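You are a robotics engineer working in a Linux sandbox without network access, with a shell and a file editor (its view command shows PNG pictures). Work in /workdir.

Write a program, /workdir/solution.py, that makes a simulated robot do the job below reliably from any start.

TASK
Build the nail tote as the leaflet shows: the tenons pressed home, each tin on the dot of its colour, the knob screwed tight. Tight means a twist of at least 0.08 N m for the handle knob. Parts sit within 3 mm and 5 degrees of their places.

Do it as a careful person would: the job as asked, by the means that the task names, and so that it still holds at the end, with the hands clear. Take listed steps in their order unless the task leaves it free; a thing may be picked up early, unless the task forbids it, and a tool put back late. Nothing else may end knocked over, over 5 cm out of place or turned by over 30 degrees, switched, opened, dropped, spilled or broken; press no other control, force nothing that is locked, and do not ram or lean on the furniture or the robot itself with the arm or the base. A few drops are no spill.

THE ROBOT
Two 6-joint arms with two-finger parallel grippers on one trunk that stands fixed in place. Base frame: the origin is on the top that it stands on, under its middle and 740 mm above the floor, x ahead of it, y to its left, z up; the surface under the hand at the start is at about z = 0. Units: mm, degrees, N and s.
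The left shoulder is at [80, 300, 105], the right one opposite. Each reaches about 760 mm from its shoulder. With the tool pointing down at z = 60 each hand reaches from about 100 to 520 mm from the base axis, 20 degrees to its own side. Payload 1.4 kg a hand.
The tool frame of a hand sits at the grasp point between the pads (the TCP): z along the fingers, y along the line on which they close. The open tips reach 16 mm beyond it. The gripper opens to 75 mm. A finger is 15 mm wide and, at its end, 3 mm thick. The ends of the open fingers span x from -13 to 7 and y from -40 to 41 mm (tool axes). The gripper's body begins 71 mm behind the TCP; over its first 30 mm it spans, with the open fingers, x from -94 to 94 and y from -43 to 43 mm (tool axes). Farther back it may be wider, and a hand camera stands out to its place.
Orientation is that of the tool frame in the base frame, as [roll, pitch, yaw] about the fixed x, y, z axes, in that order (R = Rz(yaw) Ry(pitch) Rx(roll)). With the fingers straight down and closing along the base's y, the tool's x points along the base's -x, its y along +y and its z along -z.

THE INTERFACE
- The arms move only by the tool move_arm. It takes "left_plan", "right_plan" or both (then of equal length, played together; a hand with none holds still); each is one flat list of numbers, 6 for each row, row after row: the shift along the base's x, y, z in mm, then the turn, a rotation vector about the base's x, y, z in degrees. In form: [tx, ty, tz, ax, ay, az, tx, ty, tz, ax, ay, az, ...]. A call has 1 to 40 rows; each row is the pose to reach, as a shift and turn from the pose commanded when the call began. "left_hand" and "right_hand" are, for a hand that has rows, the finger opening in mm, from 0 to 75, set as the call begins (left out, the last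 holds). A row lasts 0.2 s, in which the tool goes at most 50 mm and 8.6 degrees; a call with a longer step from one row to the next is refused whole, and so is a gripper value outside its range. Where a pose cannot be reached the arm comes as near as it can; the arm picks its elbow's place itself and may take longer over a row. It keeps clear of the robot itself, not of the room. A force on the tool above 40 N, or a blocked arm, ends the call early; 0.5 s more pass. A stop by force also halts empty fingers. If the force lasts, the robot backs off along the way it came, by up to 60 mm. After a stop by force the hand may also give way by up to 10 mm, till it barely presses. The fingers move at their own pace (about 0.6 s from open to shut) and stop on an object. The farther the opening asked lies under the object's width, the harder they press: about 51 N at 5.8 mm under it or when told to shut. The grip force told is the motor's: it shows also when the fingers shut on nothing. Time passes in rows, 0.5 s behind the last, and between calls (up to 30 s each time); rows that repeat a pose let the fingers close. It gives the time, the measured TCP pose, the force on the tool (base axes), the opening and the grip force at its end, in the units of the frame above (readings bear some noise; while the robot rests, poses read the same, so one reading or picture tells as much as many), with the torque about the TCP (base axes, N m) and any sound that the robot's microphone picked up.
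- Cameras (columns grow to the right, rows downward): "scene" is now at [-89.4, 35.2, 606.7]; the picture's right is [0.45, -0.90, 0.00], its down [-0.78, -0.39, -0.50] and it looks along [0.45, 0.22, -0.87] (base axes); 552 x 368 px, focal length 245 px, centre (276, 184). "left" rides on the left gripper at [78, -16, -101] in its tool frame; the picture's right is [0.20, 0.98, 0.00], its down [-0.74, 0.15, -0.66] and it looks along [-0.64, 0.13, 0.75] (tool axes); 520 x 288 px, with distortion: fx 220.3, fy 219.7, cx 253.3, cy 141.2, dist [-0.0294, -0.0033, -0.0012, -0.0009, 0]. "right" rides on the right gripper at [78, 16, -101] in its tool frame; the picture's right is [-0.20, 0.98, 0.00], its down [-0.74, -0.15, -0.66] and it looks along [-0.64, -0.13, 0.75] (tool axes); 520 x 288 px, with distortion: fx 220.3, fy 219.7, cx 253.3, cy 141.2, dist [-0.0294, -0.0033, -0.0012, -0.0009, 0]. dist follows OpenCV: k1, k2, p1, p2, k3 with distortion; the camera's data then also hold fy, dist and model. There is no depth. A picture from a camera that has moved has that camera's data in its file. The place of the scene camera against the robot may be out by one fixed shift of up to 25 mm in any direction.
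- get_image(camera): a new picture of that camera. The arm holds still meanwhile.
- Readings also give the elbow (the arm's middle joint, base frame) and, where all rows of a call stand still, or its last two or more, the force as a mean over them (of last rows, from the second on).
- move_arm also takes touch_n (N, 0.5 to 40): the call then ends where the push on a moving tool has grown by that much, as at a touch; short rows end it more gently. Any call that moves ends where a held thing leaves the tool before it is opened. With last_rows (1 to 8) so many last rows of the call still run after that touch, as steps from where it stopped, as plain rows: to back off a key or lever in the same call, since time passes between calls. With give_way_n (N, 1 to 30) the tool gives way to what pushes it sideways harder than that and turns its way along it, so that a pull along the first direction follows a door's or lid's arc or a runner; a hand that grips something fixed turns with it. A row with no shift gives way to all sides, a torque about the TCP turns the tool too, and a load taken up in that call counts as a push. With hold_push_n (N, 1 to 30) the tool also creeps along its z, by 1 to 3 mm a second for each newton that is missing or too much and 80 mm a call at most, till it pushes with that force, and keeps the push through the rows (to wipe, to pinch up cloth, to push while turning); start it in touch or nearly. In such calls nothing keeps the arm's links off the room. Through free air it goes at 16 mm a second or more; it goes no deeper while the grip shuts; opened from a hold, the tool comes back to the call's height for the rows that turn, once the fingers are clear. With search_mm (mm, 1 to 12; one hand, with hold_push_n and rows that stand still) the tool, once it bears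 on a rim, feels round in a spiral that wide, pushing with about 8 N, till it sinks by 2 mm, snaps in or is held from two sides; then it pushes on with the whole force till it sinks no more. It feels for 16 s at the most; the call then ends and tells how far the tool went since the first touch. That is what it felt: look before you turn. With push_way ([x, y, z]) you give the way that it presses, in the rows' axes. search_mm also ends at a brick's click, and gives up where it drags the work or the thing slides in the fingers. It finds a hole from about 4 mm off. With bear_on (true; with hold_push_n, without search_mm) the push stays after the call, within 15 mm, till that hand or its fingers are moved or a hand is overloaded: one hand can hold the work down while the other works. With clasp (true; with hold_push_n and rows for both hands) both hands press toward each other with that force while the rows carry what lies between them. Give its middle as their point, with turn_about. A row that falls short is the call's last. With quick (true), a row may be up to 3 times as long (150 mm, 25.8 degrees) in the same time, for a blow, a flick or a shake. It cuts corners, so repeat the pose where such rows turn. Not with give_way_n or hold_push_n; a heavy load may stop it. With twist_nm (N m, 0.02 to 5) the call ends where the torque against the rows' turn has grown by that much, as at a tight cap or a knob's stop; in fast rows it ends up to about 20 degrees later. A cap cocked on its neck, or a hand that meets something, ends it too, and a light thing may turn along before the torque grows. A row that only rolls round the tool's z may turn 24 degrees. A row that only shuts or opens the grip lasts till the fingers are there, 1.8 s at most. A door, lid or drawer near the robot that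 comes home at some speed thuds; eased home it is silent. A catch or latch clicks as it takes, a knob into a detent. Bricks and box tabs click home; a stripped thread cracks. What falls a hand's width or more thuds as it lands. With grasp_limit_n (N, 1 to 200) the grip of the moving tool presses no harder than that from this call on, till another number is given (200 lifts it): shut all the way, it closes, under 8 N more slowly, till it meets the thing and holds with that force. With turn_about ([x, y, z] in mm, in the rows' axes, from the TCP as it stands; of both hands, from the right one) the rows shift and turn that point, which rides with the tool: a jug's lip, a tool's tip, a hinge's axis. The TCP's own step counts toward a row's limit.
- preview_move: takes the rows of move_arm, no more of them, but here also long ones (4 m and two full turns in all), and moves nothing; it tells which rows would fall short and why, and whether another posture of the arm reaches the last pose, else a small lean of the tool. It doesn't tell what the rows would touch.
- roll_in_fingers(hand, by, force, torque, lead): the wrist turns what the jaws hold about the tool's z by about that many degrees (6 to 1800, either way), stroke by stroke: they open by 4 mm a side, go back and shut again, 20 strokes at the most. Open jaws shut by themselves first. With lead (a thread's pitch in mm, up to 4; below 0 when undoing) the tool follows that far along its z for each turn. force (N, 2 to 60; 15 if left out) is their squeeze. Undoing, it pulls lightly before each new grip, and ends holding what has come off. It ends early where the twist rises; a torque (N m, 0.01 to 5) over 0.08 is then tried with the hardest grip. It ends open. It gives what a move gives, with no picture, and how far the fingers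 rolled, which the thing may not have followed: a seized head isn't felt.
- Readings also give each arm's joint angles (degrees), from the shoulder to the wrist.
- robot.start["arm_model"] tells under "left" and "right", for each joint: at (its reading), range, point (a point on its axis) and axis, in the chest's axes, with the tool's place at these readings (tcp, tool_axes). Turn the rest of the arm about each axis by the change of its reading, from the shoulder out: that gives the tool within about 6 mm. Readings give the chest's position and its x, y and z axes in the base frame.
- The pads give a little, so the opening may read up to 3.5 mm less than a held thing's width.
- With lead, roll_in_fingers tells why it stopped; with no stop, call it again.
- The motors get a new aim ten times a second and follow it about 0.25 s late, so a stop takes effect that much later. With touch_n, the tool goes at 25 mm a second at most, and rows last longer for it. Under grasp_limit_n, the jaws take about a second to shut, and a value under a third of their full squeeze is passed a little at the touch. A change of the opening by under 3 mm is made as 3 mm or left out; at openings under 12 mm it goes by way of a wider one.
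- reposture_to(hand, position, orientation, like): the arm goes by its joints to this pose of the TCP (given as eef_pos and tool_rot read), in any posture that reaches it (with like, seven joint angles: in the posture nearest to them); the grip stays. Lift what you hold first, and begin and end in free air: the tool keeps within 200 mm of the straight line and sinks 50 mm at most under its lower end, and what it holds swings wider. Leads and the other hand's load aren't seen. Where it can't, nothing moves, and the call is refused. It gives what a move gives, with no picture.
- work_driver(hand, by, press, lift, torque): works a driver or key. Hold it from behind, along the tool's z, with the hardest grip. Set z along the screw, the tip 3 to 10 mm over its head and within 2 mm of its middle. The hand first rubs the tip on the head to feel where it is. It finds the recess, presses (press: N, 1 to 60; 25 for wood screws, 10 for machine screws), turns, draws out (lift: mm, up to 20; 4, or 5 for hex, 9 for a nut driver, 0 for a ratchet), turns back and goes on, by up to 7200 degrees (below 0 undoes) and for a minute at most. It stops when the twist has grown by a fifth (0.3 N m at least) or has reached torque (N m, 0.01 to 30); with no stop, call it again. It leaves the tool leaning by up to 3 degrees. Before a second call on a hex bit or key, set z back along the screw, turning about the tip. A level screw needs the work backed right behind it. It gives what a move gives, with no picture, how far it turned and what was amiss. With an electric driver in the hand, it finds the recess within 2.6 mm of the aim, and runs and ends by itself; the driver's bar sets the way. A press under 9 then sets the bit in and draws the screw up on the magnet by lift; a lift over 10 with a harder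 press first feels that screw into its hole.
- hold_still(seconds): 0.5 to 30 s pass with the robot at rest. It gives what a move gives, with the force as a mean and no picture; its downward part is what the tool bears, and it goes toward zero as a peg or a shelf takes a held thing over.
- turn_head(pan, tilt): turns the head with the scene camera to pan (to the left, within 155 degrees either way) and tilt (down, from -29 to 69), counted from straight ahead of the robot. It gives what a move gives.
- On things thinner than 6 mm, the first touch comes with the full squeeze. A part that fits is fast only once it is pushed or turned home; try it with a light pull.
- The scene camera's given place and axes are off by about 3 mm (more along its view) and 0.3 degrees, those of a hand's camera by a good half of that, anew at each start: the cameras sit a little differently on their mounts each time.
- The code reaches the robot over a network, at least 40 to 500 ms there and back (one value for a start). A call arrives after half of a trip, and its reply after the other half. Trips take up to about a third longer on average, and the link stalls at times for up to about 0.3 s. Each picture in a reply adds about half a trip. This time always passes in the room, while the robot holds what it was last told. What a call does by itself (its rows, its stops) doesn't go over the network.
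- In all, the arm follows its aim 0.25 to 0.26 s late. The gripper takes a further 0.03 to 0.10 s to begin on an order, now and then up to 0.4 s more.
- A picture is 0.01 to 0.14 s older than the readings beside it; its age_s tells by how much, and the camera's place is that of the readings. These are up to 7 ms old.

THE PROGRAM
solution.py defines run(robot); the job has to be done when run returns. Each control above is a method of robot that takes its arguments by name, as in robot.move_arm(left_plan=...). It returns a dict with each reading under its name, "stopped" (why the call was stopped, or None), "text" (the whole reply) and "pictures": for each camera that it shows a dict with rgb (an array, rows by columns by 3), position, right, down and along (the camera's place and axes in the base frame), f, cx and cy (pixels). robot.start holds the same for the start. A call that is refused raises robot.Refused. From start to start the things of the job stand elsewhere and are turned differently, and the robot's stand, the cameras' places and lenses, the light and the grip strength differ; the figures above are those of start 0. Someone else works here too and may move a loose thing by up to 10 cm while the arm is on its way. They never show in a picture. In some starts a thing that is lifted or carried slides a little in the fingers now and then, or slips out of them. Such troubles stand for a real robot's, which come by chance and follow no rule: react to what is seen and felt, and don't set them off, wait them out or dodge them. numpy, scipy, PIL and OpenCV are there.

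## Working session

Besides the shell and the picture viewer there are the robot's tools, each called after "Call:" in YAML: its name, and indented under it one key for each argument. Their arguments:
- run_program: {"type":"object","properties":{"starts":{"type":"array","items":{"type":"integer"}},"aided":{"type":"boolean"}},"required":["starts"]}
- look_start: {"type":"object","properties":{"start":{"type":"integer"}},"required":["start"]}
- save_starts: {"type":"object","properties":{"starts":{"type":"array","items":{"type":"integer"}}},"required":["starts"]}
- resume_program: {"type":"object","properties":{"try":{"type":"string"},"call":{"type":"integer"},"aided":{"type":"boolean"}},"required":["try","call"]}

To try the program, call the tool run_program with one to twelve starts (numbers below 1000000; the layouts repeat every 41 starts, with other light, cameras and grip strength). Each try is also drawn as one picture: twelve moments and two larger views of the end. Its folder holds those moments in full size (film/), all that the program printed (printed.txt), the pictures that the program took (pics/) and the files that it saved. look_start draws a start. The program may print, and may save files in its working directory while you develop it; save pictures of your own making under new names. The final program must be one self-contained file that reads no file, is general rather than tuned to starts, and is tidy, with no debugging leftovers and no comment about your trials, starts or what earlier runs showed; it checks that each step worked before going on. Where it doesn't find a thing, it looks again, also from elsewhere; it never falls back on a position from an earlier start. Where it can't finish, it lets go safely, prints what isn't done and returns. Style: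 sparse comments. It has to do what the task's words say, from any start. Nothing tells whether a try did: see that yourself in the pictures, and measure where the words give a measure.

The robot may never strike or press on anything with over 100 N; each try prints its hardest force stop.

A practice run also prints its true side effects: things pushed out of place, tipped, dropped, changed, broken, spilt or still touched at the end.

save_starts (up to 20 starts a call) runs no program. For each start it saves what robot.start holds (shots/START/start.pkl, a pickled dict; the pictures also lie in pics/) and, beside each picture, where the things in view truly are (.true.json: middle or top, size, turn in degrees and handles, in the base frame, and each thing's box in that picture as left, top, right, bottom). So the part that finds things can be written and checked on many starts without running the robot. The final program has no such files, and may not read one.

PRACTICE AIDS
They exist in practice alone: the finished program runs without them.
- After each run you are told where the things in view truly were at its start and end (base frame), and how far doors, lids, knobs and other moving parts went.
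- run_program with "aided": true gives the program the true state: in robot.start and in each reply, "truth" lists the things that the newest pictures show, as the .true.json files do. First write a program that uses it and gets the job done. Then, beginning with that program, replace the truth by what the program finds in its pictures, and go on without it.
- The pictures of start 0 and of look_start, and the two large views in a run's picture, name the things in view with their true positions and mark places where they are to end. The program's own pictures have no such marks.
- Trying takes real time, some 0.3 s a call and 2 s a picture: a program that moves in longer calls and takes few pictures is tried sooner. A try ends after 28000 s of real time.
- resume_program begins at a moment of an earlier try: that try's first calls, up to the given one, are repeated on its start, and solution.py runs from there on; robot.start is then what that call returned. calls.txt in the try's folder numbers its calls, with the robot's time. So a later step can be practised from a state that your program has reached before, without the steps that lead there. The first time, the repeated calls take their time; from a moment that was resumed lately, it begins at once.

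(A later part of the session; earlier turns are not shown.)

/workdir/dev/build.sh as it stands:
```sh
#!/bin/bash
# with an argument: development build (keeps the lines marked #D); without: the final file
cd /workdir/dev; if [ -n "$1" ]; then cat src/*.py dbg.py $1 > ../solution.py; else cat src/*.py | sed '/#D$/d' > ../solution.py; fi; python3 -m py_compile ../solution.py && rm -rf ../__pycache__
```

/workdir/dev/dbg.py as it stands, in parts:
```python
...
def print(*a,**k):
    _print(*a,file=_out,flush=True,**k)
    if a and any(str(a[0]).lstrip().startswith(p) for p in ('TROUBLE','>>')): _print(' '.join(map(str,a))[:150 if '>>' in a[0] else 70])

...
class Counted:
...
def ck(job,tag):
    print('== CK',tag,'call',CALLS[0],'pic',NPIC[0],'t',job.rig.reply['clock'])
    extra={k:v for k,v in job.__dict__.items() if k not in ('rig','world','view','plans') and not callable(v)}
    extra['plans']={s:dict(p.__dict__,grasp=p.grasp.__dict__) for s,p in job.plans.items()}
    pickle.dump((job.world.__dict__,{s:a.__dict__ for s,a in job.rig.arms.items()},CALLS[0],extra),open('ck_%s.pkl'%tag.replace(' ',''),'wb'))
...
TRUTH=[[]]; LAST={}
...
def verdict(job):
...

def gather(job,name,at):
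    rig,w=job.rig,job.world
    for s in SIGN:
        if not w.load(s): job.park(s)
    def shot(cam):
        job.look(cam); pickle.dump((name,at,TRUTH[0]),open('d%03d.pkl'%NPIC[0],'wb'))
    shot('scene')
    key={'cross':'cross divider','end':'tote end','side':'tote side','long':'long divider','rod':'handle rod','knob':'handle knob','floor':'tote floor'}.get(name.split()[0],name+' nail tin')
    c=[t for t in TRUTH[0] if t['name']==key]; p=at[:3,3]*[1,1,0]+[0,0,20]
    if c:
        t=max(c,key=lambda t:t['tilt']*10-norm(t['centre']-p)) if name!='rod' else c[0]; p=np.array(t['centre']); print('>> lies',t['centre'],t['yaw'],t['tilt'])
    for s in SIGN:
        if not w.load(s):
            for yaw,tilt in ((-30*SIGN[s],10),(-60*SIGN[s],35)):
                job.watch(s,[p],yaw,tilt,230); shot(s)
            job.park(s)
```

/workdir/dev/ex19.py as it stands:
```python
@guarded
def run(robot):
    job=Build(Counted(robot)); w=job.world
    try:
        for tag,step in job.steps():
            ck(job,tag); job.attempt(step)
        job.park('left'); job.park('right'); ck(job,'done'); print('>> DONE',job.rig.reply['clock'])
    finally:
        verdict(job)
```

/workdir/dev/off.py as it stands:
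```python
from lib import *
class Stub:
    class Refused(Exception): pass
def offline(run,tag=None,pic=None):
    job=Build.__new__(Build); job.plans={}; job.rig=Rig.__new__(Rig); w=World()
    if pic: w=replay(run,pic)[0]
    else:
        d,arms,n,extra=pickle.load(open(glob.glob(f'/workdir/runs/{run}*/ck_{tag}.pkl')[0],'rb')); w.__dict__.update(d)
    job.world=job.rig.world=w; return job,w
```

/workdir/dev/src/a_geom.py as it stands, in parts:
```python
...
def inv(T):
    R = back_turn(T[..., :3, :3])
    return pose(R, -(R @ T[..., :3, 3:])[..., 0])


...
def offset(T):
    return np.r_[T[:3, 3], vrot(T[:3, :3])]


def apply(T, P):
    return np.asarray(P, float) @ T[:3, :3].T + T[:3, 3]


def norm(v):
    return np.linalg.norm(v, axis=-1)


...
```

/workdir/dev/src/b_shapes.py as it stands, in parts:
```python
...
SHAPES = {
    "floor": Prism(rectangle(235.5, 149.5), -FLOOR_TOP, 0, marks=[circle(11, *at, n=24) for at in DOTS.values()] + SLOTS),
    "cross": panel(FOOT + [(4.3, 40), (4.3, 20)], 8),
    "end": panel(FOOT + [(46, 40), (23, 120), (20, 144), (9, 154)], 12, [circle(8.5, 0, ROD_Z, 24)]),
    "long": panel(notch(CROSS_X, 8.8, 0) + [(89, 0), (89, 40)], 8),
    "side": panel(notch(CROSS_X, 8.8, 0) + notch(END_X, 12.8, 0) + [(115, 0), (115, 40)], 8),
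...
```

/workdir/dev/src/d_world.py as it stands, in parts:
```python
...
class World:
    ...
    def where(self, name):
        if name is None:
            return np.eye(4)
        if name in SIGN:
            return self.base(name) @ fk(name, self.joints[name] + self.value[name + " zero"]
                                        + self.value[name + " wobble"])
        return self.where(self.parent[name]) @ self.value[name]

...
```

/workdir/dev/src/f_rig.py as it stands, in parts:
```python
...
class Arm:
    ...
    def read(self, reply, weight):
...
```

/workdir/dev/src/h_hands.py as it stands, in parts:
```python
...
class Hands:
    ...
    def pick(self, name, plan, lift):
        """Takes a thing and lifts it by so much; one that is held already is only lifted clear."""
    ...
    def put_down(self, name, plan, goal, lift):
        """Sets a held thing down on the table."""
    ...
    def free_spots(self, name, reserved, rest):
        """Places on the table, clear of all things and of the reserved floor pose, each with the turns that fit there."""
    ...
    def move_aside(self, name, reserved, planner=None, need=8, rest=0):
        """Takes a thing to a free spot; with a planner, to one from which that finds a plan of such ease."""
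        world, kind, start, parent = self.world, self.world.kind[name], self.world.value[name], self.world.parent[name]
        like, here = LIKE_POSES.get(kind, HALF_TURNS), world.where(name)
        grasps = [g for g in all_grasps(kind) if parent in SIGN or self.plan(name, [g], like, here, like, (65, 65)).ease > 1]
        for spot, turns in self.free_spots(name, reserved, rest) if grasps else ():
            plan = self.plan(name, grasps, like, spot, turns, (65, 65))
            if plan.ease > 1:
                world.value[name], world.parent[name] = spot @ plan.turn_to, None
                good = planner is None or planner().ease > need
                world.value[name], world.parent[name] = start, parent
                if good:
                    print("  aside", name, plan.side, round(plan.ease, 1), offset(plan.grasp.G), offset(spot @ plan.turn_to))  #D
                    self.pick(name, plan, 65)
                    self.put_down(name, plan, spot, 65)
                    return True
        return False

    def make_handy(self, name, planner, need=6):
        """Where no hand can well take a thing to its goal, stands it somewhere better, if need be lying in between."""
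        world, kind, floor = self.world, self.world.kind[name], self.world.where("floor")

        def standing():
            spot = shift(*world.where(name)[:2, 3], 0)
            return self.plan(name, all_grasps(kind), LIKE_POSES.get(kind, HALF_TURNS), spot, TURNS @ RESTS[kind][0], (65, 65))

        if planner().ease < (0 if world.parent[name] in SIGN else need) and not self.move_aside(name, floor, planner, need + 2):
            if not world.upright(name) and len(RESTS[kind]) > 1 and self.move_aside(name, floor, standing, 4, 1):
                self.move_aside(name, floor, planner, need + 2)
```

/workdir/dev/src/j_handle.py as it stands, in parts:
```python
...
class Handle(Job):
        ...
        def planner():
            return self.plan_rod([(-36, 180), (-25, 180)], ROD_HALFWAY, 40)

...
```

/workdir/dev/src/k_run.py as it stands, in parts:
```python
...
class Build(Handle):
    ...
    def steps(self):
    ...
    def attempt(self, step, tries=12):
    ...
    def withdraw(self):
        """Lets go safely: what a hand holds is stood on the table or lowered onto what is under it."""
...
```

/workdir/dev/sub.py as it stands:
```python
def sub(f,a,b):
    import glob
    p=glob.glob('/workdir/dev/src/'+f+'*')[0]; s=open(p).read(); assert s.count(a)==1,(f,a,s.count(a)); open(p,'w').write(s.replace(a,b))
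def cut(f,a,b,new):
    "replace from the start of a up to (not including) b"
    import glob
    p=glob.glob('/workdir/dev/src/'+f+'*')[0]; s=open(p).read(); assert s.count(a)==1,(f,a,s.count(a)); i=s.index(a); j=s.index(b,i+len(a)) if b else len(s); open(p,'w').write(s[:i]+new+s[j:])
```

```bash
cd /workdir/dev; cat src/f_rig.py; cat dry2.py; cat q8.py
```

```text
# ---------------------------------------------------------------- moving the arms

class Trouble(Exception):
    """A step did not work."""


class Blocked(Trouble):
    """An arm finds no free way."""


class Lost(Trouble):
    """A thing is not where it was thought to be."""

    def __init__(self, name):
        super().__init__(f"the {name} is not where it was")
        self.name = name


class Dropped(Lost):
    """A thing has left the fingers."""


class Arm:
    """One arm's readings and its command. The joints stick: each trails its command by a band that grows with load."""

    STIFFNESS = np.array([80, 80, 80, 10, 10, 10]) * 1000 * np.radians(1) ** 2

    def __init__(self, side):
        self.side, self.command, self.friction = side, None, np.ones(6)

    def read(self, reply, weight):
        roll, pitch, yaw = reply[self.side + "_tool_rot"]
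        self.pose = pose(Rz(yaw) @ Ry(pitch) @ Rx(roll), reply[self.side + "_eef_pos"])
        self.q = ik(self.side, self.pose)
        self.opening = float(reply[self.side + "_gripper_width"])
        self.force, self.torque = (np.array(reply[f"{self.side}_ft_{k}"], float) for k in ("force", "torque"))
        self.bias = weight * jacobian(self.side, self.q)[2] / self.STIFFNESS
        if self.command is None:
            self.command = self.pose

    @property
    def aim(self):
        return ik(self.side, self.command)

    @property
    def lag(self):
        return self.aim - self.q - self.bias

    def band(self, q):
        return self.friction * ([0.45, 0.32, 0.42, 0.83, 0.85, 0.95] + abs(burden(self.side, q)) * [0, 0.13, 0.13, 0.4, 0.5, 0])

    def lead(self, path):
        """Joint commands that draw the joints along this path in spite of their friction."""
        at, aim, out = self.q.copy(), self.aim, []
        for q in path:
            moves = abs(q - at) > 0.1
            aim = np.where(moves, q + self.bias + self.band(q) * np.sign(q - at), aim)
            at = np.where(moves, q, at)
            out.append(aim)
        return out

    def learn(self, way):
        """Adapts to the lag of the joints that have just been moving the given way."""
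        miss = np.clip(self.lag * way / self.band(self.q) - 1, -0.6, 0.6) * abs(way)
        self.friction = np.clip(self.friction + 0.07 * miss, 0.6, 1.6)


class Rig:
    """The robot as the job uses it: poses are true ones, as far as the filter knows them."""

    def __init__(self, robot):
        self.robot, self.world = robot, World()
        self.arms, self.yielding, self.snaps = {side: Arm(side) for side in SIGN}, False, 0
        self.take(robot.start)

    def take(self, reply):
        self.reply = self.listen(reply)
        for side, arm in self.arms.items():
            arm.read(reply, WEIGHT.get(self.world.kind.get(self.world.load(side)), 0.2))
            self.world.arm_moved(side, arm.q, arm.lag, arm.opening)
        return reply

    def listen(self, reply):
        self.snaps += "snap" in reply["text"]
        return reply

    def view(self, camera, picture=None, masked=True):
        view = View(camera, picture or self.listen(self.robot.get_image(camera=camera))["pictures"][camera])
        if camera in SIGN and camera not in self.world.mount:
            self.world.mount[camera] = inv(self.arms[camera].pose) @ view.read
        if masked:
            back = inv(self.world.eye(view))
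            for side in SIGN:
                for hull in gripper_hulls(self.arms[side].opening):
                    view.mask(apply(back @ self.world.where(side), hull))
                if side != camera:
                    for ball in Room.arm_balls(self.world, side):
                        if ball[3] > 10:
                            view.mask(apply(back, ball[:3]) + np.c_[circle(ball[3], n=10), np.zeros(10)])
        return view

    def send(self, side, aims, opening=None, **options):
        """Plays joint commands as rows, 40 to a call. Returns the last reply."""
        arm, poses = self.arms[side], []
        last = arm.command
        for q in aims:
            T = fk(side, np.clip(q, LIMITS[:, 0] + 0.7, LIMITS[:, 1] - 0.7))
            step = offset(inv(last) @ T)
            n = int(max(norm(step[:3]) / 46, norm(step[3:]) / 8)) + 1
            poses += [blend(last, T, (k + 1) / n) for k in range(n)]
            last = T
        while poses:
            n = next((k for k, T in enumerate(poses[:40]) if norm(vrot(T[:3, :3] @ arm.command[:3, :3].T)) > 150), 40)
            chunk, poses = self.vet(side, poses[:n]), poses[n:]
            hand = {} if opening is None else {side + "_hand": float(opening)}
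            reply = self.take(self.robot.move_arm(**self.rows(side, chunk), **hand, **options))
            arm.command, stop, short = chunk[-1], reply["stopped"], "out of reach" in reply["text"]
            if stop or short:
                self.anchor()
            load = self.world.load(side)
            if load and arm.opening < 2.5:
                raise Dropped(load)
            if short:
                self.world.shunned[side].append(arm.q)
                raise Blocked(f"the {side} arm fell short")
            if stop and "torque grew" not in stop:
                raise Trouble(stop)
        return reply

    def rows(self, side, poses):
        start = self.arms[side].command
        rows = [np.r_[T[:3, 3] - start[:3, 3], vrot(T[:3, :3] @ start[:3, :3].T)] for T in poses]
        return {side + "_plan": np.ravel(rows).tolist()}

    def vet(self, side, poses):
        """Checks rows that come near the robot itself. An idle other arm makes way for them."""
        room = Room(self.world, side)
        Q = ik(side, np.array(poses)) + self.world.value[side + " zero"]
        gaps = room.apart(*room.balls(side, room.base, room.hand, Q))
        if gaps.min() > 25:
            return poses
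        if gaps.min() < min(gaps[0], 6 - Room.BERTH) and self.make_way(side):
            return self.vet(side, poses)
        text = self.robot.preview_move(**self.rows(side, poses))["text"]
        short = re.search(r"fall short: row ([\d, ]+)", text)
        if not short:
            return poses
        print("  !! preview", text[:200])  #D
        rows = [int(row) for row in re.findall(r"\d+", short[1])]
        if rows[-1] == len(rows) < len(poses):
            step = offset(inv(self.arms[side].command) @ poses[len(rows)])
            if norm(step[:3]) < 49 and norm(step[3:]) < 8.5:
                return poses[len(rows):]
        if "other arm" in text and self.make_way(side):
            return self.vet(side, poses)
        self.shun(side, ik(side, poses[rows[0] - 1]))
        raise Blocked(f"the {side} arm would meet the robot")

    def shun(self, side, q):
        """Keeps later plans off a refused posture, and off the place where it came nearest to the robot's body."""
        world, body = self.world, self.world.body[side]
        world.shunned[side].append(q)
        points, radii = Room.balls(side, np.eye(4), hand_balls(side, world.opening[side]), q)
        gaps = norm(points[:, None] - body[:, :3]) - body[:, 3] - radii[:, None]
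        i, j = np.unravel_index(gaps.argmin(), gaps.shape)
        if gaps[i, j] < 15:
            world.body[side] = np.r_[body, [[*(points[i] + unit(body[j, :3] - points[i]) * (radii[i] + 5)), 16]]]

    def make_way(self, side):
        other = OTHER[side]
        if self.yielding or self.busy(other) or self.parked(other):
            return False
        print("  make way", other)  #D
        self.yielding = True
        try:
            self.go(other, PARKED[other])
        finally:
            self.yielding = False
        return True

    def busy(self, side):
        return self.reply[side + "_grip_force"] > 10 and self.arms[side].opening > 2.5

    def parked(self, side):
        return norm(self.miss(side, PARKED[side])) < 30

    def anchor(self):
        """Sets the commands of both arms afresh where they stand."""
        for side, arm in self.arms.items():
            arm.command = arm.pose
            with contextlib.suppress(self.robot.Refused):
                self.take(self.robot.reposture_to(hand=side, position=list(self.reply[side + "_eef_pos"]),
                                                  orientation=list(self.reply[side + "_tool_rot"]),
                                                  like=list(self.reply[side + "_joint angles"])))

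    def reading_for(self, side, T):
        arm, world = self.arms[side], self.world
        back = inv(world.base(side))
        q = arm.q + ik(side, back @ T) - ik(side, back @ world.where(side))
        return q - sag(side, q) + sag(side, arm.q)

    def follow(self, side, path, opening=None, **options):
        arm = self.arms[side]
        before = ([arm.q] + list(path))[max(0, len(path) - 3)]
        reply = self.send(side, arm.lead(path), opening, **options)
        arm.learn(np.sign(path[-1] - before) * (abs(path[-1] - before) > 0.5))
        return reply

    @staticmethod
    def easing(rows):
        """Shares of the way, row by row, for a move that starts and ends gently."""
        n = int(np.ceil(rows)) + (2 if rows > 1 else 0)
        speed = np.minimum(np.minimum(np.arange(n) + 1, n - np.arange(n) - 0.5) / 2.2, 1)
        return np.cumsum(speed) / speed.sum()

    def line(self, side, T, pace=25.0, opening=None, **options):
        """Takes the tool to pose T; the hand, or what it holds, goes straight."""
        load = self.world.load(side)
        held = self.world.value[load] if load else np.eye(4)
        start = self.world.where(side)
        step = offset(inv(start) @ T)
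        shares = self.easing(max(norm(step[:3]) / pace, norm(step[3:]) / (pace / 5), 0.1))
        path = [self.reading_for(side, blend(start @ held, T @ held, t) @ inv(held)) for t in shares]
        return self.follow(side, path, opening, **options)

    def go(self, side, T, opening=None, without=(), pace=36.0):
        """Takes the tool to pose T, round whatever is in the way."""
        width = max(opening or 0, self.arms[side].opening)
        room, alone = Room(self.world, side, width, without), Room(self.world, side, width, (OTHER[side], *without))
        start, goal = room.joints(self.world.where(side)), room.joints(T)
        if room.slack(goal) < 0 or room.gaps(goal[None])[0] < min(alone.gaps(goal[None])[0], 12):
            raise Blocked(f"the {side} arm cannot stand there")
        path, spare = room.route(start, goal)
        if spare < -5:
            raise Blocked(f"the {side} arm finds no way")
        tools = fk(side, path)
        steps = np.array([offset(inv(a) @ b) for a, b in zip(tools, tools[1:])])
        rows = np.r_[0, np.cumsum(np.maximum(norm(steps[:, :3]), 5.5 * norm(steps[:, 3:])) / pace + 1e-4)]
        timed = np.array([np.interp(self.easing(rows[-1]) * rows[-1], rows, q) for q in path.T]).T
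        self.follow(side, [self.reading_for(side, room.base @ fk(side, q)) for q in timed], opening)

    def lever(self, side, point):
        """The Jacobian for a point that rides with the tool."""
        arm = self.arms[side]
        J = jacobian(side, arm.q)
        J[:3] += np.radians(np.cross(J[3:].T, arm.pose[:3, :3] @ point)).T
        return J

    def press(self, side, force, point=(0, 0, 0), rows=4):
        """Builds up a force at a point of the tool, by letting each joint's command run ahead."""
        arm = self.arms[side]
        lag = self.lever(side, point)[:3].T @ force / Arm.STIFFNESS
        goal = arm.q + arm.bias + lag + arm.band(arm.q) * np.tanh(lag)
        return self.send(side, [arm.aim + (goal - arm.aim) * min(1, (k + 1) / rows) for k in range(rows + 1)])

    def guide(self, side, poses, forces, point):
        """Takes the tool through poses, row by row, while a point of it pushes with the given forces."""
        J = self.lever(side, point)[:3]
        aims = self.arms[side].lead([self.reading_for(side, T) for T in poses])
        return self.send(side, [aim + J.T @ force / Arm.STIFFNESS for aim, force in zip(aims, forces)])

    def relax(self, side):
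        arm = self.arms[side]
        self.send(side, [arm.aim + (arm.q + arm.bias - arm.aim) * t for t in (0.5, 1)])

    def miss(self, side, T, point=(0, 0, 0)):
        """How far a point of the tool, and the tool's turn, are from where they would be at pose T."""
        now = self.world.where(side)
        return np.r_[apply(T, point) - apply(now, point), vrot(T[:3, :3] @ now[:3, :3].T)]

    def settle(self, side, T, within=0.7, point=(0, 0, 0), weights=(1, 1, 0.4, 1, 1, 1), tries=5):
        """Closes the last millimetre, with as few joints as will do."""
        arm, weights = self.arms[side], np.array(weights, float)
        for _ in range(tries):
            miss = self.miss(side, T, point) * weights
            if norm(miss) < within:
                return True
            J = self.lever(side, point) * weights[:, None]
            best = (np.inf, None)
            for free in itertools.product((False, True), repeat=6):
                free = np.array(free)
                step = np.zeros(6)
                step[free] = np.linalg.lstsq(J[:, free], miss, rcond=None)[0]
                cost = norm(J @ step - miss) ** 2 + (0.13 * norm(J.T[free])) @ (0.13 * norm(J.T[free]))
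                best = min(best, (cost, step), key=lambda b: b[0])
            step, band = best[1], arm.band(arm.q)
            way = np.sign(step)
            lag = arm.lag * way
            ahead = np.where(lag > 0.3 * band, np.clip(lag, 0.7 * lag + 0.3 * band, 1.6 * band + 1.2), band)
            ahead += np.minimum(0.85 * abs(step), 3) + World.PLAY * (1 - np.tanh(3 * lag))
            self.send(side, [np.where(step == 0, arm.aim, arm.q + arm.bias + way * ahead)] * 2)
        return norm(self.miss(side, T, point) * weights) < within

    def grip(self, side, opening, **options):
        self.send(side, [self.arms[side].aim] * 4, opening, **options)
        return self.arms[side].opening


from dry import *
import collections
rng=np.random.default_rng(int(sys.argv[1])); res=collections.defaultdict(list)
for trial in range(int(sys.argv[2])):
    n=rng.integers(30); j,w=dry(n); name=sys.argv[3:][trial%len(sys.argv[3:])].replace('_',' '); LOG.clear(); kind=w.kind[name]
    j.park('left'); j.park('right'); j.oriented=True
    place=j.work_place()
    for k in j.in_the_way(place): w.value[k]=next(j.free_spots(k,place,0))[0]
    w.value['floor']=place
    for k in SEATS:
        if k==name: break
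        w.put(k,SEATS[k],[1]*6,'floor')
    if name in ('rod','knob'):
        for k in DOTS: w.put(k,shift(*DOTS[k],0),[1]*6,'floor')
    a=w.where(name)[:2,3]; w.put(name,shift(0,0,-500),[1]*6); room=Room(w,'left',without=(name,'right'))
    for _ in range(1000):
        rest=RESTS[kind][min(1,len(RESTS[kind])-1) if rng.random()<.85 else -1]; xy=a+(place[:2,3]-a)*rng.random()+rng.normal(size=2)*45
        T=pose(Rz(rng.uniform(0,360)),[*xy,0])@rest
        for z in (0,14,24,54)[:4 if kind in THICK else 1]:
            if room.spare(apply(raised(T,z),SHAPES[kind].points)).min()>-.6: break
        else: continue
        break
    w.put(name,raised(T,z),[1]*6); t0=time.time()
    planner={'tin':lambda:j.plan_tin(name),'knob':j.plan_knob,'rod':lambda:j.plan_rod([(-36, 180), (-25, 180)], ROD_HALFWAY, 40)}.get(kind,lambda:j.plan_panel(name))
    try: j.attempt(lambda:j.make_handy(name,planner,{'tin':6,'knob':6,'rod':2}.get(kind,0)),3); e=planner().ease
    except Trouble as t: e=-99
    print(n,name,xy.round(),z,'yaw %.0f'%heading(T[:,0]),'ease %.1f'%e,'cpu %.0f'%(time.time()-t0),[l.split()[3 if ' ' in name else 2][0]+l.split()[4 if ' ' in name else 3] for l in LOG if 'aside' in l],*[l[:60] for l in LOG if 'TROUBLE' in l],flush=True)
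    if e<0:
        like=LIKE_POSES.get(kind,HALF_TURNS); here=w.where(name); out=[]
        for g in all_grasps(kind):
            p=j.plan(name,[g],like,here,like,(65,65))
            if p.ease>-2: out.append('%s%.0f@%.0f/%.0f'%(p.side[0],p.ease,g.G[2,3],np.degrees(np.arccos(-g.G[2,2]))*np.sign(-g.G[2,0])))
        print('    tilt %.0f'%np.degrees(np.arccos(here[2,2])),'picks',*out,'| spots',[len(list(j.free_spots(name,place,r))) for r in range(min(2,len(RESTS[kind])))])
from off import *
import sys
class R: pass
def layout(n,built=True):
    r=R(); r.start=pickle.load(open(f'../shots/{n}/start.pkl','rb')); j=Build(r); w=j.world
    for s in SIGN: j.rig.view(s,r.start['pictures'][s],False)
    tr={t['name']:t for f in glob.glob(f'../shots/{n}/pics/*.true.json') for t in json.load(open(f))['things']}
    s=[1]*6
    for k,t in tr.items():
        c=np.array(t['centre'])
        if k=='tote floor': w.put('floor',pose(Rz(t['yaw']),c+[0,0,7]),s,kind='floor')
        elif k=='long divider':
            w.put('racks',shift(c[0],c[1],0),s)
            for m,T in RACKED.items(): w.put(m,T,s,'racks',m.split()[0])
        elif k.endswith('nail tin'): w.put(k.split()[0],pose(p=c-[0,0,29]),s,kind='tin')
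        elif k=='handle knob': w.put('knob',pose(p=c-[0,0,11]),s,kind='knob')
    for k in DOTS:
        if k not in w.kind: w.put(k,shift(250,-200,0),s,kind='tin')
    if built:
        place=j.work_place()
        for k in j.in_the_way(place): w.value[k]=j.free_spots(k,place)[0]
        w.value['floor']=place
    return j,w
def show(p): return '%s%4.1f/%2.0f'%(p.side and p.side[0],p.ease,np.degrees(np.arccos(-p.grasp.G[2,2])) if p.grasp else 0)
if __name__=='__main__':
  for n in map(int,sys.argv[1:]):
    j,w=layout(n); out='%2d K%s F%s'%(n,w.value['racks'][:2,3],w.value['floor'][:2,3]); t0=time.time()
    for k in SEATS:
        p=j.plan_panel(k); out+=' '+show(p) if p.ease<7 else ''; w.put(k,SEATS[k],[1]*6,'floor')
    out+=' |'
    for k in DOTS:
        out+=' '+k[:3]+' '+show(j.plan_tin(k)); w.put(k,shift(*DOTS[k],0),[1]*6,'floor')
    p=j.plan("rod", rod_grasps((-36, 180), (-25, 180)), LEANS, w.where("floor") @ shift(ROD_HALFWAY, 0, ROD_Z), LEANS, (40, 0), ("left",))
    print(out,'| rod',show(p),'knob',show(j.plan_knob()),'%.0fs'%(time.time()-t0))
```

```bash
cd /workdir/dev; cat > /tmp/e1.py <<'EOF'
from sub import *
cut('h_hands','''        for spot, turns in self.free_spots(name, reserved, rest) if grasps else ():''','''    def make_handy''','''        for spot, turns in self.free_spots(name, reserved, rest) if grasps else ():
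            while len(turns):
                plan = self.plan(name, grasps, like, spot, turns, (65, 65))
                if plan.ease < 1:
                    break
                world.value[name], world.parent[name] = spot @ plan.turn_to, None
                good = planner is None or planner().ease > need
                world.value[name], world.parent[name] = start, parent
                if good:
                    print("  aside", name, plan.side, round(plan.ease, 1), offset(plan.grasp.G), offset(spot @ plan.turn_to))  #D
                    self.pick(name, plan, 65)
                    self.put_down(name, plan, spot, 65)
                    return True
                turns = [T for T in turns if min(norm(offset(inv(T) @ plan.turn_to @ L)[3:]) for L in like) > 40]
                turns = np.array(turns)
        return False

''')
EOF
python3 /tmp/e1.py 2>&1 || (cd /workdir/dev; cp /tmp/e1.py ./_e1.py; python3 _e1.py; rm _e1.py); grep -n "turns = \[T" src/h_hands.py; grep -n "RESTS" src/b_shapes.py; sed -n 1,60p dry.py
```

```text
Traceback (most recent call last):
  File "/tmp/e1.py", line 1, in <module>
    from sub import *
ModuleNotFoundError: No module named 'sub'
387:                turns = [T for T in turns if min(norm(offset(inv(T) @ plan.turn_to @ L)[3:]) for L in like) > 40]
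143:RESTS = {"floor": [shift(0, 0, FLOOR_TOP)], "rod": [pose(Ry(1.4), [0, 0, 10.5])],
"""ideal robot, no vision: checks the flow and the planning"""
import q8,lib,sys,traceback
from q8 import *
from scipy.spatial.transform import Rotation as Rot
LOG=[]
lib.print=lambda *a,**k: LOG.append(' '.join(map(str,a))); lib.NPIC=[0]; lib.traceback=traceback; lib.gather=lib.report=lambda *a: None
class Ideal:
    class Refused(Exception): pass
    def __init__(s,job,start):
        s.job=job; s.start=start; s.d=dict(start,stopped=None,text=''); s.cmd={k:job.rig.arms[k].pose for k in SIGN}; s.q={k:job.rig.arms[k].q for k in SIGN}; s.rows=0
    def move_arm(s,**kw):
        d=dict(s.d,text='snap' if sys._getframe(2).f_code.co_name=='press' else '',stopped='the torque grew' if 'twist_nm' in kw else None)
        for n in SIGN:
            if n+'_plan' in kw:
                rows=np.array(kw[n+'_plan']).reshape(-1,6); assert len(rows)<=40; arm=s.job.rig.arms[n]
                st=np.diff(np.r_[np.zeros((1,6)),rows][:,:3],axis=0); assert norm(st).max()<=50
                for r in rows:
                    T=pose(rotv(r[3:])@s.cmd[n][:3,:3],s.cmd[n][:3,3]+r[:3]); a=ik(n,T)-arm.bias; b=arm.band(s.q[n])/arm.friction; s.q[n]=np.clip(s.q[n],a-b,a+b)
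                s.cmd[n]=T; T=fk(n,s.q[n]); d['clock']+=.2*len(rows)+.7
                d[n+'_eef_pos']=list(T[:3,3]); d[n+'_tool_rot']=list(Rot.from_matrix(T[:3,:3]).as_euler('xyz',degrees=True))
                if n+'_hand' in kw: d[n+'_gripper_width']=kw[n+'_hand'] or s.job.plans[n].grasp.width-1; d[n+'_grip_force']=0 if kw[n+'_hand'] else 50
        s.d=d; return d
    def reposture_to(s,hand,**k): s.cmd[hand]=fk(hand,s.q[hand]); return dict(s.d,stopped=None,text='')
    def preview_move(s,**k): LOG.append('preview'); return dict(text='')
    def turn_head(s,**k): return s.d
def dry(n):
    j,w=layout(n,False); j.rig.robot=Ideal(j,j.rig.robot.start); j.view=None
    j.look=lambda cam,*loose: {k:1 for k in w.kind}
    return j,w
class S:
    def __init__(s,*a): pass
    def shows(s,n): return True
    def hidden(s,n): return False
lib.Survey=S
Build.knob_gap=lambda s: 8
if __name__=='__main__':
  for n in map(int,sys.argv[1:]):
    j,w=dry(n); LOG.clear(); t0=time.time()
    try:
        j.park('left'); j.park('right')
        for tag,step in list(j.steps())[1:]:
            LOG.append('== '+tag); j.attempt(step)
        j.park('left'); j.park('right')
    except Exception as e: print('   FAIL',tag,repr(e),[(t.name,t.lineno) for t in traceback.extract_tb(e.__traceback__)][-5:])
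    print(n,'t=%.0f cpu %.0f'%(j.rig.reply['clock'],time.time()-t0),'picks',sum('pick' in l for l in LOG),'previews',LOG.count('preview'),*[l[:200] for l in LOG if 'TROUBLE' in l],flush=True)
```

```bash
cd /workdir/dev; cat src/j_handle.py; sed -n '/^RESTS/,/^ROUND/p' src/b_shapes.py
```

```text
# ---------------------------------------------------------------- the handle

ROD_TIP, STUD_TIP, ROD_HALFWAY, ROD_HOME = 103.0, 113.0, -84.0, 1.0
ROLL_FROM, ROLL_TO = -15, 105


class Handle(Job):
    knob_started = False

    def rod_at(self, plan, tip, roll=0.0):
        """The tool pose that holds the rod level with the end of its shaft at this point of the tote."""
        return self.tool_for("rod", pose(Rx(roll), tip) @ shift(-ROD_TIP, 0, 0) @ plan.turn_to)

    def rod_tip(self):
        return apply(self.in_tote("rod"), [ROD_TIP, 0, 0])

    def feed_rod(self, plan, x, pace=8):
        self.rig.line(plan.side, self.rod_at(plan, [x, 0, ROD_Z]), pace)
        self.world.doubt("floor", [2, 0.7, 0, 0, 0, 0.3])
        self.world.unsettle("rod", 0.7)
        self.look_both(plan.side)
        return self.rod_tip()[0]

    def wriggle_rod(self, plan, face):
        """Leans the rod's end lightly on the rim of the hole, and circles and rolls it until it slips in."""
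        rig, side, aim = self.rig, plan.side, np.array([face + 4, 0, ROD_Z])
        tip, push = apply(self.world.value["rod"], [ROD_TIP, 0, 0]), 1.5 * self.world.where("floor")[:3, 0]
        rig.settle(side, self.rod_at(plan, aim - [7, 0, 0]), 0.8, tip, (1, 0.25, 1, 0.4, 0.4, 0.4), 3)
        log = [self.rod_tip() - [face, 0, ROD_Z]]  #D
        shares = (0.25, 0.5, 0.75, 1)
        rig.guide(side, [self.rod_at(plan, aim - [7 * (1 - t), 0, 0]) for t in shares], np.outer(shares, push), tip)
        for turns in np.arange(1, 31).reshape(3, 10) / 10:
            log.append(self.rod_tip() - [face, 0, ROD_Z])  #D
            if self.rod_tip()[0] > face + 5.5:
                break
            poses = [self.rod_at(plan, aim + Rx(360 * t)[1] * 1.7 * t, 9 * np.sin(2 * np.pi * t)) for t in turns]
            rig.guide(side, poses, [push] * 10, tip)
        print("  wriggle", *log, self.rod_tip() - [face, 0, ROD_Z])  #D

    def thread_rod(self, plan, face, stop):
        """Feeds the held rod through the hole that opens at x = face, until its middle is at stop."""
        side = plan.side
        self.feed_rod(plan, self.rod_tip()[0])
        self.feed_rod(plan, face - 20)
        self.watch(OTHER[side], apply(self.world.where("floor"), [[face - k, 0, ROD_Z] for k in (15, 30, 60)]),
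                   30 * SIGN[side], 40, 170, [self.rod_at(plan, [face + 16, 0, ROD_Z])])
        self.look_both(side)
        for attempt in range(9):
            for depth in (-14, -4)[attempt % 3 > 0:]:
                self.feed_rod(plan, face + depth)
            self.wriggle_rod(plan, face)
            if self.rod_tip()[0] > face + 3.5 and self.feed_rod(plan, face + 13, 4) > face + 8:
                break
        else:
            raise Trouble("the rod does not go through its hole")
        ends = [self.rod_at(plan, [x, 0, ROD_Z]) for x in np.linspace(face + 16, stop + ROD_TIP, 3)]
        self.watch(OTHER[side], apply(self.world.where("floor"), [[stop + STUD_TIP, 0, ROD_Z]]), 30 * SIGN[side], 40, 170, ends)
        for spare in (5, 7, 9):
            self.feed_rod(plan, stop + ROD_TIP, 10)
            print("  rod", offset(self.in_tote("rod")))  #D
            if self.in_tote("rod")[0, 3] > stop - spare:
                return
        raise Trouble("the rod sticks in its hole")

    def plan_rod(self, places, x, lift):
        goal = self.world.where("floor") @ shift(x, 0, ROD_Z)
        return self.plan("rod", rod_grasps(*places), LEANS, goal, LEANS, (lift, 0), ("left",))

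    def in_line(self, name):
        """Whether this is the rod or the knob, and at the handle's line."""
        x, y, z = self.rod_tip() if name == "rod" else self.in_tote(name)[:3, 3]
        return name in ("rod", "knob") and abs(x) < END_X + 45 and np.hypot(y, z - ROD_Z) < 15

    def start_rod(self):
        """Feeds the rod through the first end, as far as the hand can follow it."""
        world = self.world

        def planner():
            return self.plan_rod([(-36, 180), (-25, 180)], ROD_HALFWAY, 40)

        if not self.in_line("rod"):
            self.make_handy("rod", planner, 2)
        plan = planner()
        if not self.in_line("rod"):
            self.pick("rod", plan, 40)
            self.go(plan.side, self.rod_at(plan, [-END_X - 36, 0, ROD_Z]))
        self.thread_rod(plan, -END_X - 6, ROD_HALFWAY)
        self.leave_rod()

    def leave_rod(self):
        x = self.in_tote("rod")[0, 3]
        if x < -15:
            self.world.put("rod", pose(Ry(2), [x, 0, ROD_Z]), [2, 1, 1, 0, 2.5, 2], "floor")
        else:
            self.world.put("rod", shift(ROD_HOME, 0, ROD_Z - 0.4), [1.5, 0.3, 0.2, 0, 0.1, 0.1], "floor")
        self.release("left")

    def fit_rod(self):
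        if not self.in_line("rod") or self.world.load("left") and self.plans["left"].grasp.G[0, 3] < 0:
            self.start_rod()
        plan = self.plan_rod([(30, 0), (30, 180), (15, 0)], ROD_HOME, 0)
        self.take("rod", plan)
        self.thread_rod(plan, END_X - 6, ROD_HOME + 2)
        self.leave_rod()

    def knob_face(self):
        """The middle of the knob's flat face, in the right tool's frame."""
        held = self.world.load("right") == "knob"
        return (self.world.value["knob"] if held else inv(self.plans["right"].grasp.G))[:3, 3]

    def knob_at(self, gap, roll):
        """The right tool's pose with the knob's flat face this far from the rod's shoulder."""
        middle = pose(Ry(-90) @ Rz(roll + 180), [self.rod_tip()[0] + gap, 0, ROD_Z - 0.3])
        return self.world.where("floor") @ middle @ shift(*-self.knob_face())

    def knob_gap(self):
        return self.in_tote("knob")[0, 3] - self.rod_tip()[0]

    def plan_knob(self):
        here = self.world.where("knob")
        return self.plan("knob", round_grasps("knob", (0,)), TURNS, here, TURNS, (60, 60), ("right",))

    def hold_rod(self):
        """The left hand keeps the rod from turning."""
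        world = self.world
        grasps = rod_grasps((-62, 0), (-48, 180))
        self.take("rod", self.plan("rod", grasps, LEANS[2:5], world.where("rod"), STILL, (0, 0), ("left",)))

    def fit_knob(self):
        if self.world.parent["knob"] != "floor":
            self.start_knob()
        self.tighten_knob()

    def start_knob(self):
        """Sets the knob on the stud and turns it until a light pull no longer parts the two."""
        world, rig = self.world, self.rig
        if not self.in_line("knob"):
            self.make_handy("knob", self.plan_knob)
            self.pick("knob", self.plan_knob(), 60)
            self.look("right")
            self.go("right", self.knob_at(40, ROLL_TO))
            for roll in (ROLL_TO, 45, ROLL_FROM):
                rig.line("right", self.knob_at(40, roll), 35)
                self.look("right")
        rig.line("right", self.knob_at(20, ROLL_FROM), 10)
        if not world.load("left"):
            self.watch("left", apply(world.where("floor"), [[x, 0, ROD_Z] for x in (112, 124)]), -75, 40, 150)
            self.look_both("left")
        self.knob_started = True
        self.hold_rod()
        axis = world.where("floor")[:3, 0]
        rig.press("left", 3 * axis)
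        self.look("left")
        hold = world.where("left")
        for attempt in range(6):
            self.turn_knob_on(min(1.5 * attempt, 5), -(4 + attempt % 2) * axis)
            seated, gap = world.where("right"), self.knob_gap()
            rig.line("left", shift(*-9 * axis) @ hold, 3)
            a = self.knob_gap()  #D
            rig.line("right", shift(*9 * axis) @ seated, 3)
            caught = self.knob_gap() < gap + 6
            print("  knob", round(gap, 1), round(a, 1), round(self.knob_gap(), 1), rig.miss("left", hold)[:3], rig.miss("right", seated)[:3])  #D
            rig.line("right", seated if caught else self.knob_at(30, ROLL_FROM), 30)
            rig.line("left", hold, 3)
            if caught:
                return world.put("knob", pose(Ry(90), [END_X + 10, 0, ROD_Z]), [0.3, 0.3, 2, 0, 0, 0], "floor")
            rig.press("left", 3 * axis)
        raise Trouble("the knob does not catch its thread")

    def turn_knob_on(self, radius, push):
        """One stroke with the knob pushed onto the stud, circling by radius to find it."""
        rig = self.rig
        for gap in (20, 13):
            rig.line("right", self.knob_at(gap, ROLL_FROM), 6)
            self.look("right")
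            face = self.knob_face()
            rig.settle("right", self.knob_at(gap, ROLL_FROM), 0.7, face, (1, 0.25, 1, 0.4, 0.05, 0.4), 4)
        rig.guide("right", [self.knob_at(gap, ROLL_FROM) for gap in (12, 11, 10, 9, 8)], np.outer((0, 0, 0.5, 1, 1), push), face)
        for t in np.linspace(0, 1, 31)[1:].reshape(3, 10):
            circling = circle(radius, n=10) * np.sin(np.pi * np.minimum(1.5 * t, 1))[:, None]
            rolls = ROLL_FROM + (ROLL_TO - ROLL_FROM) * t
            rig.guide("right", [self.knob_at(8, roll) @ shift(*xy, 0) for roll, xy in zip(rolls, circling)], [push] * 10, face)

    def stroke(self, roll, opening, **options):
        rig, arm = self.rig, self.rig.arms["right"]
        start = heading((inv(self.knob_at(0, 0)) @ self.world.where("right"))[:, 0])
        path = [rig.reading_for("right", self.knob_at(0, start + (roll - start) * t)) for t in rig.easing(15)]
        return rig.send("right", [arm.aim] * 3 + arm.lead(path), opening, **options)

    def tighten_knob(self):
        """Screws the knob on, stroke by stroke, until it has held against the twist three times running."""
        world, rig, arm = self.world, self.rig, self.rig.arms["right"]
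        axis, tight = world.where("floor")[:3, 0], 0
        self.hold_rod()
        if norm(rig.miss("right", self.knob_at(0, 0), self.knob_face())[:3]) > 20:
            self.go("right", self.knob_at(40, ROLL_FROM), opening=44)
            self.look("right")
            rig.line("right", self.knob_at(0, ROLL_FROM), 8)
        for k in range(40):
            self.stroke(ROLL_FROM, 44)
            if k % 3 == 0:
                world.unsettle("floor", 0.7)
                self.look_both("right")
            rig.settle("right", self.knob_at(0, ROLL_FROM), 1.5, self.knob_face(), (1, 0.5, 1, 0.4, 0.05, 0.4), 2)
            stopped = self.stroke(ROLL_TO, 0, twist_nm=0.2)["stopped"]
            if arm.opening < 20:
                raise Dropped("knob")
            twist = (arm.torque - rig.arms["left"].torque) @ axis / 2
            print("  stroke", k, round(twist, 2), bool(stopped), arm.opening)  #D
            tight = tight + 1 if stopped or twist > 0.13 else 0
            if tight == 3:
                break
        else:
            raise Trouble("the knob does not get tight")
        self.leave_knob()
        self.leave_rod()

    def leave_knob(self):
        self.rig.relax("right")
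        self.rig.grip("right", 44)
        self.rig.line("right", self.world.where("right") @ shift(0, 0, -40), 14)


RESTS = {"floor": [shift(0, 0, FLOOR_TOP)], "rod": [pose(Ry(1.4), [0, 0, 10.5])],
         "tin": [np.eye(4), pose(Ry(90), [-TIN_HEIGHT / 2, 0, TIN_RADIUS]), pose(Rx(180), [0, 0, TIN_HEIGHT])],
         "knob": [np.eye(4), pose(Ry(90), [-8, 0, 14]), pose(Rx(180), [0, 0, 22])],
         "cross": [shift(0, 0, 12), pose(Rx(90), [0, 14, 4])], "end": [shift(0, 0, 12), pose(Rx(90), [0, 60, 6])],
         "long": [np.eye(4), pose(Rx(90), [0, 20, 4])], "side": [np.eye(4), pose(Rx(90), [0, 20, 4])]}
WEIGHT = {"floor": 3.0, "end": 1.5, "tin": 1.5, "cross": 0.5, "long": 0.5, "side": 0.6}

# The racks and the leaflet stand together, in a frame at the middle of the long divider's rack.
RACKED = {"long": pose(Rz(-90), [0, 0, 4]), "side 1": pose(Rz(-90), [40, 0, 4]), "side 2": pose(Rz(-90), [80, 0, 4]),
          "cross 1": shift(-125, 207, 16), "cross 2": shift(-125, 249, 16), "end 1": shift(-125, 291, 16),
          "end 2": shift(-125, 333, 16), "rod": pose(Rz(-90), [24, 250, 22])}
FIXTURES = [("rails", block(122, 160, 0, 24), shift(40, 0, 0)), ("rails", block(100, 170, 0, 24), shift(-125, 270, 0)),
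            ("cradle", panel([(55, 3), (55, 22), (65, 22), (65, 0)], 28), pose(Rz(90), [24, 255, 0])),
            ("other kit", block(40, 230, 0, 30), shift(10, -450, 0)),
            ("other kit", block(260, 300, 0, 50), shift(-10, -660, 0))]
FIXTURES += [("board", block(40, width, 0, 320), pose(Ry(22), [134, y, -8]))
             for y, width in ((15, 430), (-565, 440), (600, 440))]
```

```bash
cd /workdir/dev; cat > _e.py <<'EOF'
s=open('dbg.py').read()
i=s.index('def gather(job')
s=s[:i]+'''def truth_of(job,name):
    key={'cross':'cross divider','end':'tote end','side':'tote side','long':'long divider','rod':'handle rod','knob':'handle knob','floor':'tote floor'}.get(name.split()[0],name+' nail tin')
    c=[t for t in TRUTH[0] if t['name']==key] or ([LAST[key]] if key in LAST else [])
    w=job.world; C=SHAPES[w.kind[name]].points; m=apply(w.where(name),(C.min(0)+C.max(0))/2)
    return m,(min(c,key=lambda t:norm(t['centre']-m)) if c else None)
def report(job,name):
    m,t=truth_of(job,name); T=job.world.where(name)
    print('>> found',name,m,'tilt %.0f'%np.degrees(np.arccos(np.clip(T[2,2],-1,1))),'t %.0f'%job.rig.reply['clock'],*((np.array(t['centre'])-m,t['tilt']) if t else ()))
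'''
open('dbg.py','w').write(s)
s=open('q8.py').read().replace("w.value[k]=j.free_spots(k,place)[0]","w.value[k]=next(j.free_spots(k,place,0))[0]"); open('q8.py','w').write(s)
open('ex19.py','w').write('''@guarded
def run(robot):
    job=Build(Counted(robot)); w=job.world
    try:
        for tag,step in job.steps():
            ck(job,tag); job.attempt(step)
        ck(job,'done'); print('>> DONE',job.rig.reply['clock'])
    finally:
        job.withdraw(); verdict(job)
''')
EOF
python3 _e.py; (timeout 550 python3 dry2.py 1 16 end_1 end_2 cross_2 cross_1 > /tmp/d1.txt 2>&1 &) ; timeout 550 python3 dry2.py 2 16 red blue knob rod > /tmp/d2.txt 2>&1; sleep 20; cat /tmp/d1.txt /tmp/d2.txt
```

```text
14 end 1 [302. 297.] 24 yaw -89 ease -5.2 cpu 2 []
    tilt 90 picks l10@132/-90 l4@110/-70 l8@108/-90 | spots [29, 13]
15 end 2 [283. 385.] 24 yaw 163 ease 3.5 cpu 1 ['l1.7']
29 cross 2 [246. 285.] 24 yaw 101 ease -120.0 cpu 1 []
    tilt 90 picks l-0@36/70 l-0@32/90 l3@36/70 l8@32/90 | spots [14, 11]
4 cross 1 [129.  -7.] 54 yaw -165 ease 19.9 cpu 1 ['l12.9']
27 end 1 [241. 179.] 54 yaw -136 ease 18.8 cpu 2 ['l14.4', 'l5.3']
8 end 2 [302. 217.] 24 yaw -170 ease 11.4 cpu 1 ['l6.3']
26 cross 2 [216. 154.] 54 yaw 94 ease 16.2 cpu 3 ['l7.4', 'l10.3']
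13 cross 1 [284. 158.] 14 yaw 53 ease 15.3 cpu 1 ['r4.3']
16 end 1 [218. 196.] 14 yaw 69 ease -4.9 cpu 0 []
    tilt 90 picks | spots [36, 13]
24 end 2 [293. 122.] 54 yaw 170 ease 11.2 cpu 1 ['l12.8']
18 cross 2 [230. 143.] 54 yaw 101 ease 12.0 cpu 4 ['l10.2', 'r4.0']
8 cross 1 [306.  60.] 14 yaw 54 ease 13.7 cpu 1 ['r4.1']
1 end 1 [318. 261.] 24 yaw -118 ease 14.9 cpu 1 ['l6.7']
14 end 2 [255. 120.] 54 yaw 88 ease 16.9 cpu 4 ['l15.1', 'l13.4']
20 cross 2 [291. 146.] 54 yaw 59 ease 12.6 cpu 3 ['l5.4', 'r1.3']
23 cross 1 [278. 265.] 24 yaw 143 ease 12.9 cpu 2 ['l5.8', 'l10.3']
25 red [466.  50.] 0 yaw -158 ease 12.2 cpu 1 ['r1.9']
7 blue [ 526. -150.] 0 yaw -172 ease 13.0 cpu 1 ['r14.5']
18 knob [ 197. -225.] 0 yaw -139 ease 23.1 cpu 3 ['r1.5', 'r4.6']
0 rod [332. 255.] 0 yaw -163 ease -15.9 cpu 5 []
    tilt 1 picks l1@10/0 l8@10/10 l2@9/20 l16@10/0 l10@10/10 l5@9/20 l2@8/30 l23@10/-10 | spots [34]
17 red [ 235. -241.] 0 yaw -14 ease 12.2 cpu 3 ['r16.8', 'r8.2']
23 blue [ 397. -189.] 0 yaw 55 ease 12.1 cpu 1 ['l2.0']
5 knob [ 347. -168.] 0 yaw -42 ease 23.1 cpu 3 ['r27.3', 'r4.6']
15 rod [363. 192.] 0 yaw 97 ease 8.9 cpu 0 []
8 red [453. -96.] 0 yaw -108 ease 12.2 cpu 3 ['r17.2', 'r11.1']
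21 blue [ 288. -197.] 0 yaw -118 ease 13.0 cpu 1 ['r14.5']
27 knob [396. -18.] 0 yaw 61 ease 23.1 cpu 1 ['l4.6']
21 rod [358. 237.] 0 yaw -87 ease 8.9 cpu 0 []
6 red [ 189. -187.] 0 yaw -123 ease 12.2 cpu 2 ['r11.5', 'r7.2']
8 blue [ 518. -205.] 0 yaw 122 ease 12.2 cpu 3 ['r17.2', 'r11.0']
14 knob [ 295. -100.] 0 yaw -133 ease 23.1 cpu 1 ['r1.3']
19 rod [361. 338.] 0 yaw -133 ease 8.9 cpu 0 ['l10.6']
```

```bash
cd /workdir/dev; (timeout 500 python3 dry.py 15 19 20 25 > /tmp/d1.txt 2>&1 &) ; timeout 500 python3 dry.py 3 6 11 12 > /tmp/d2.txt 2>&1; sleep 10; cat /tmp/d1.txt /tmp/d2.txt; ./build.sh ex19.py
```

```text
15 t=909 cpu 14 picks 22 previews 57
19 t=791 cpu 12 picks 18 previews 50
20 t=846 cpu 13 picks 21 previews 65
25 t=872 cpu 14 picks 21 previews 81
3 t=794 cpu 11 picks 18 previews 37
6 t=809 cpu 14 picks 20 previews 67
11 t=932 cpu 13 picks 23 previews 56
12 t=920 cpu 13 picks 22 previews 59
```

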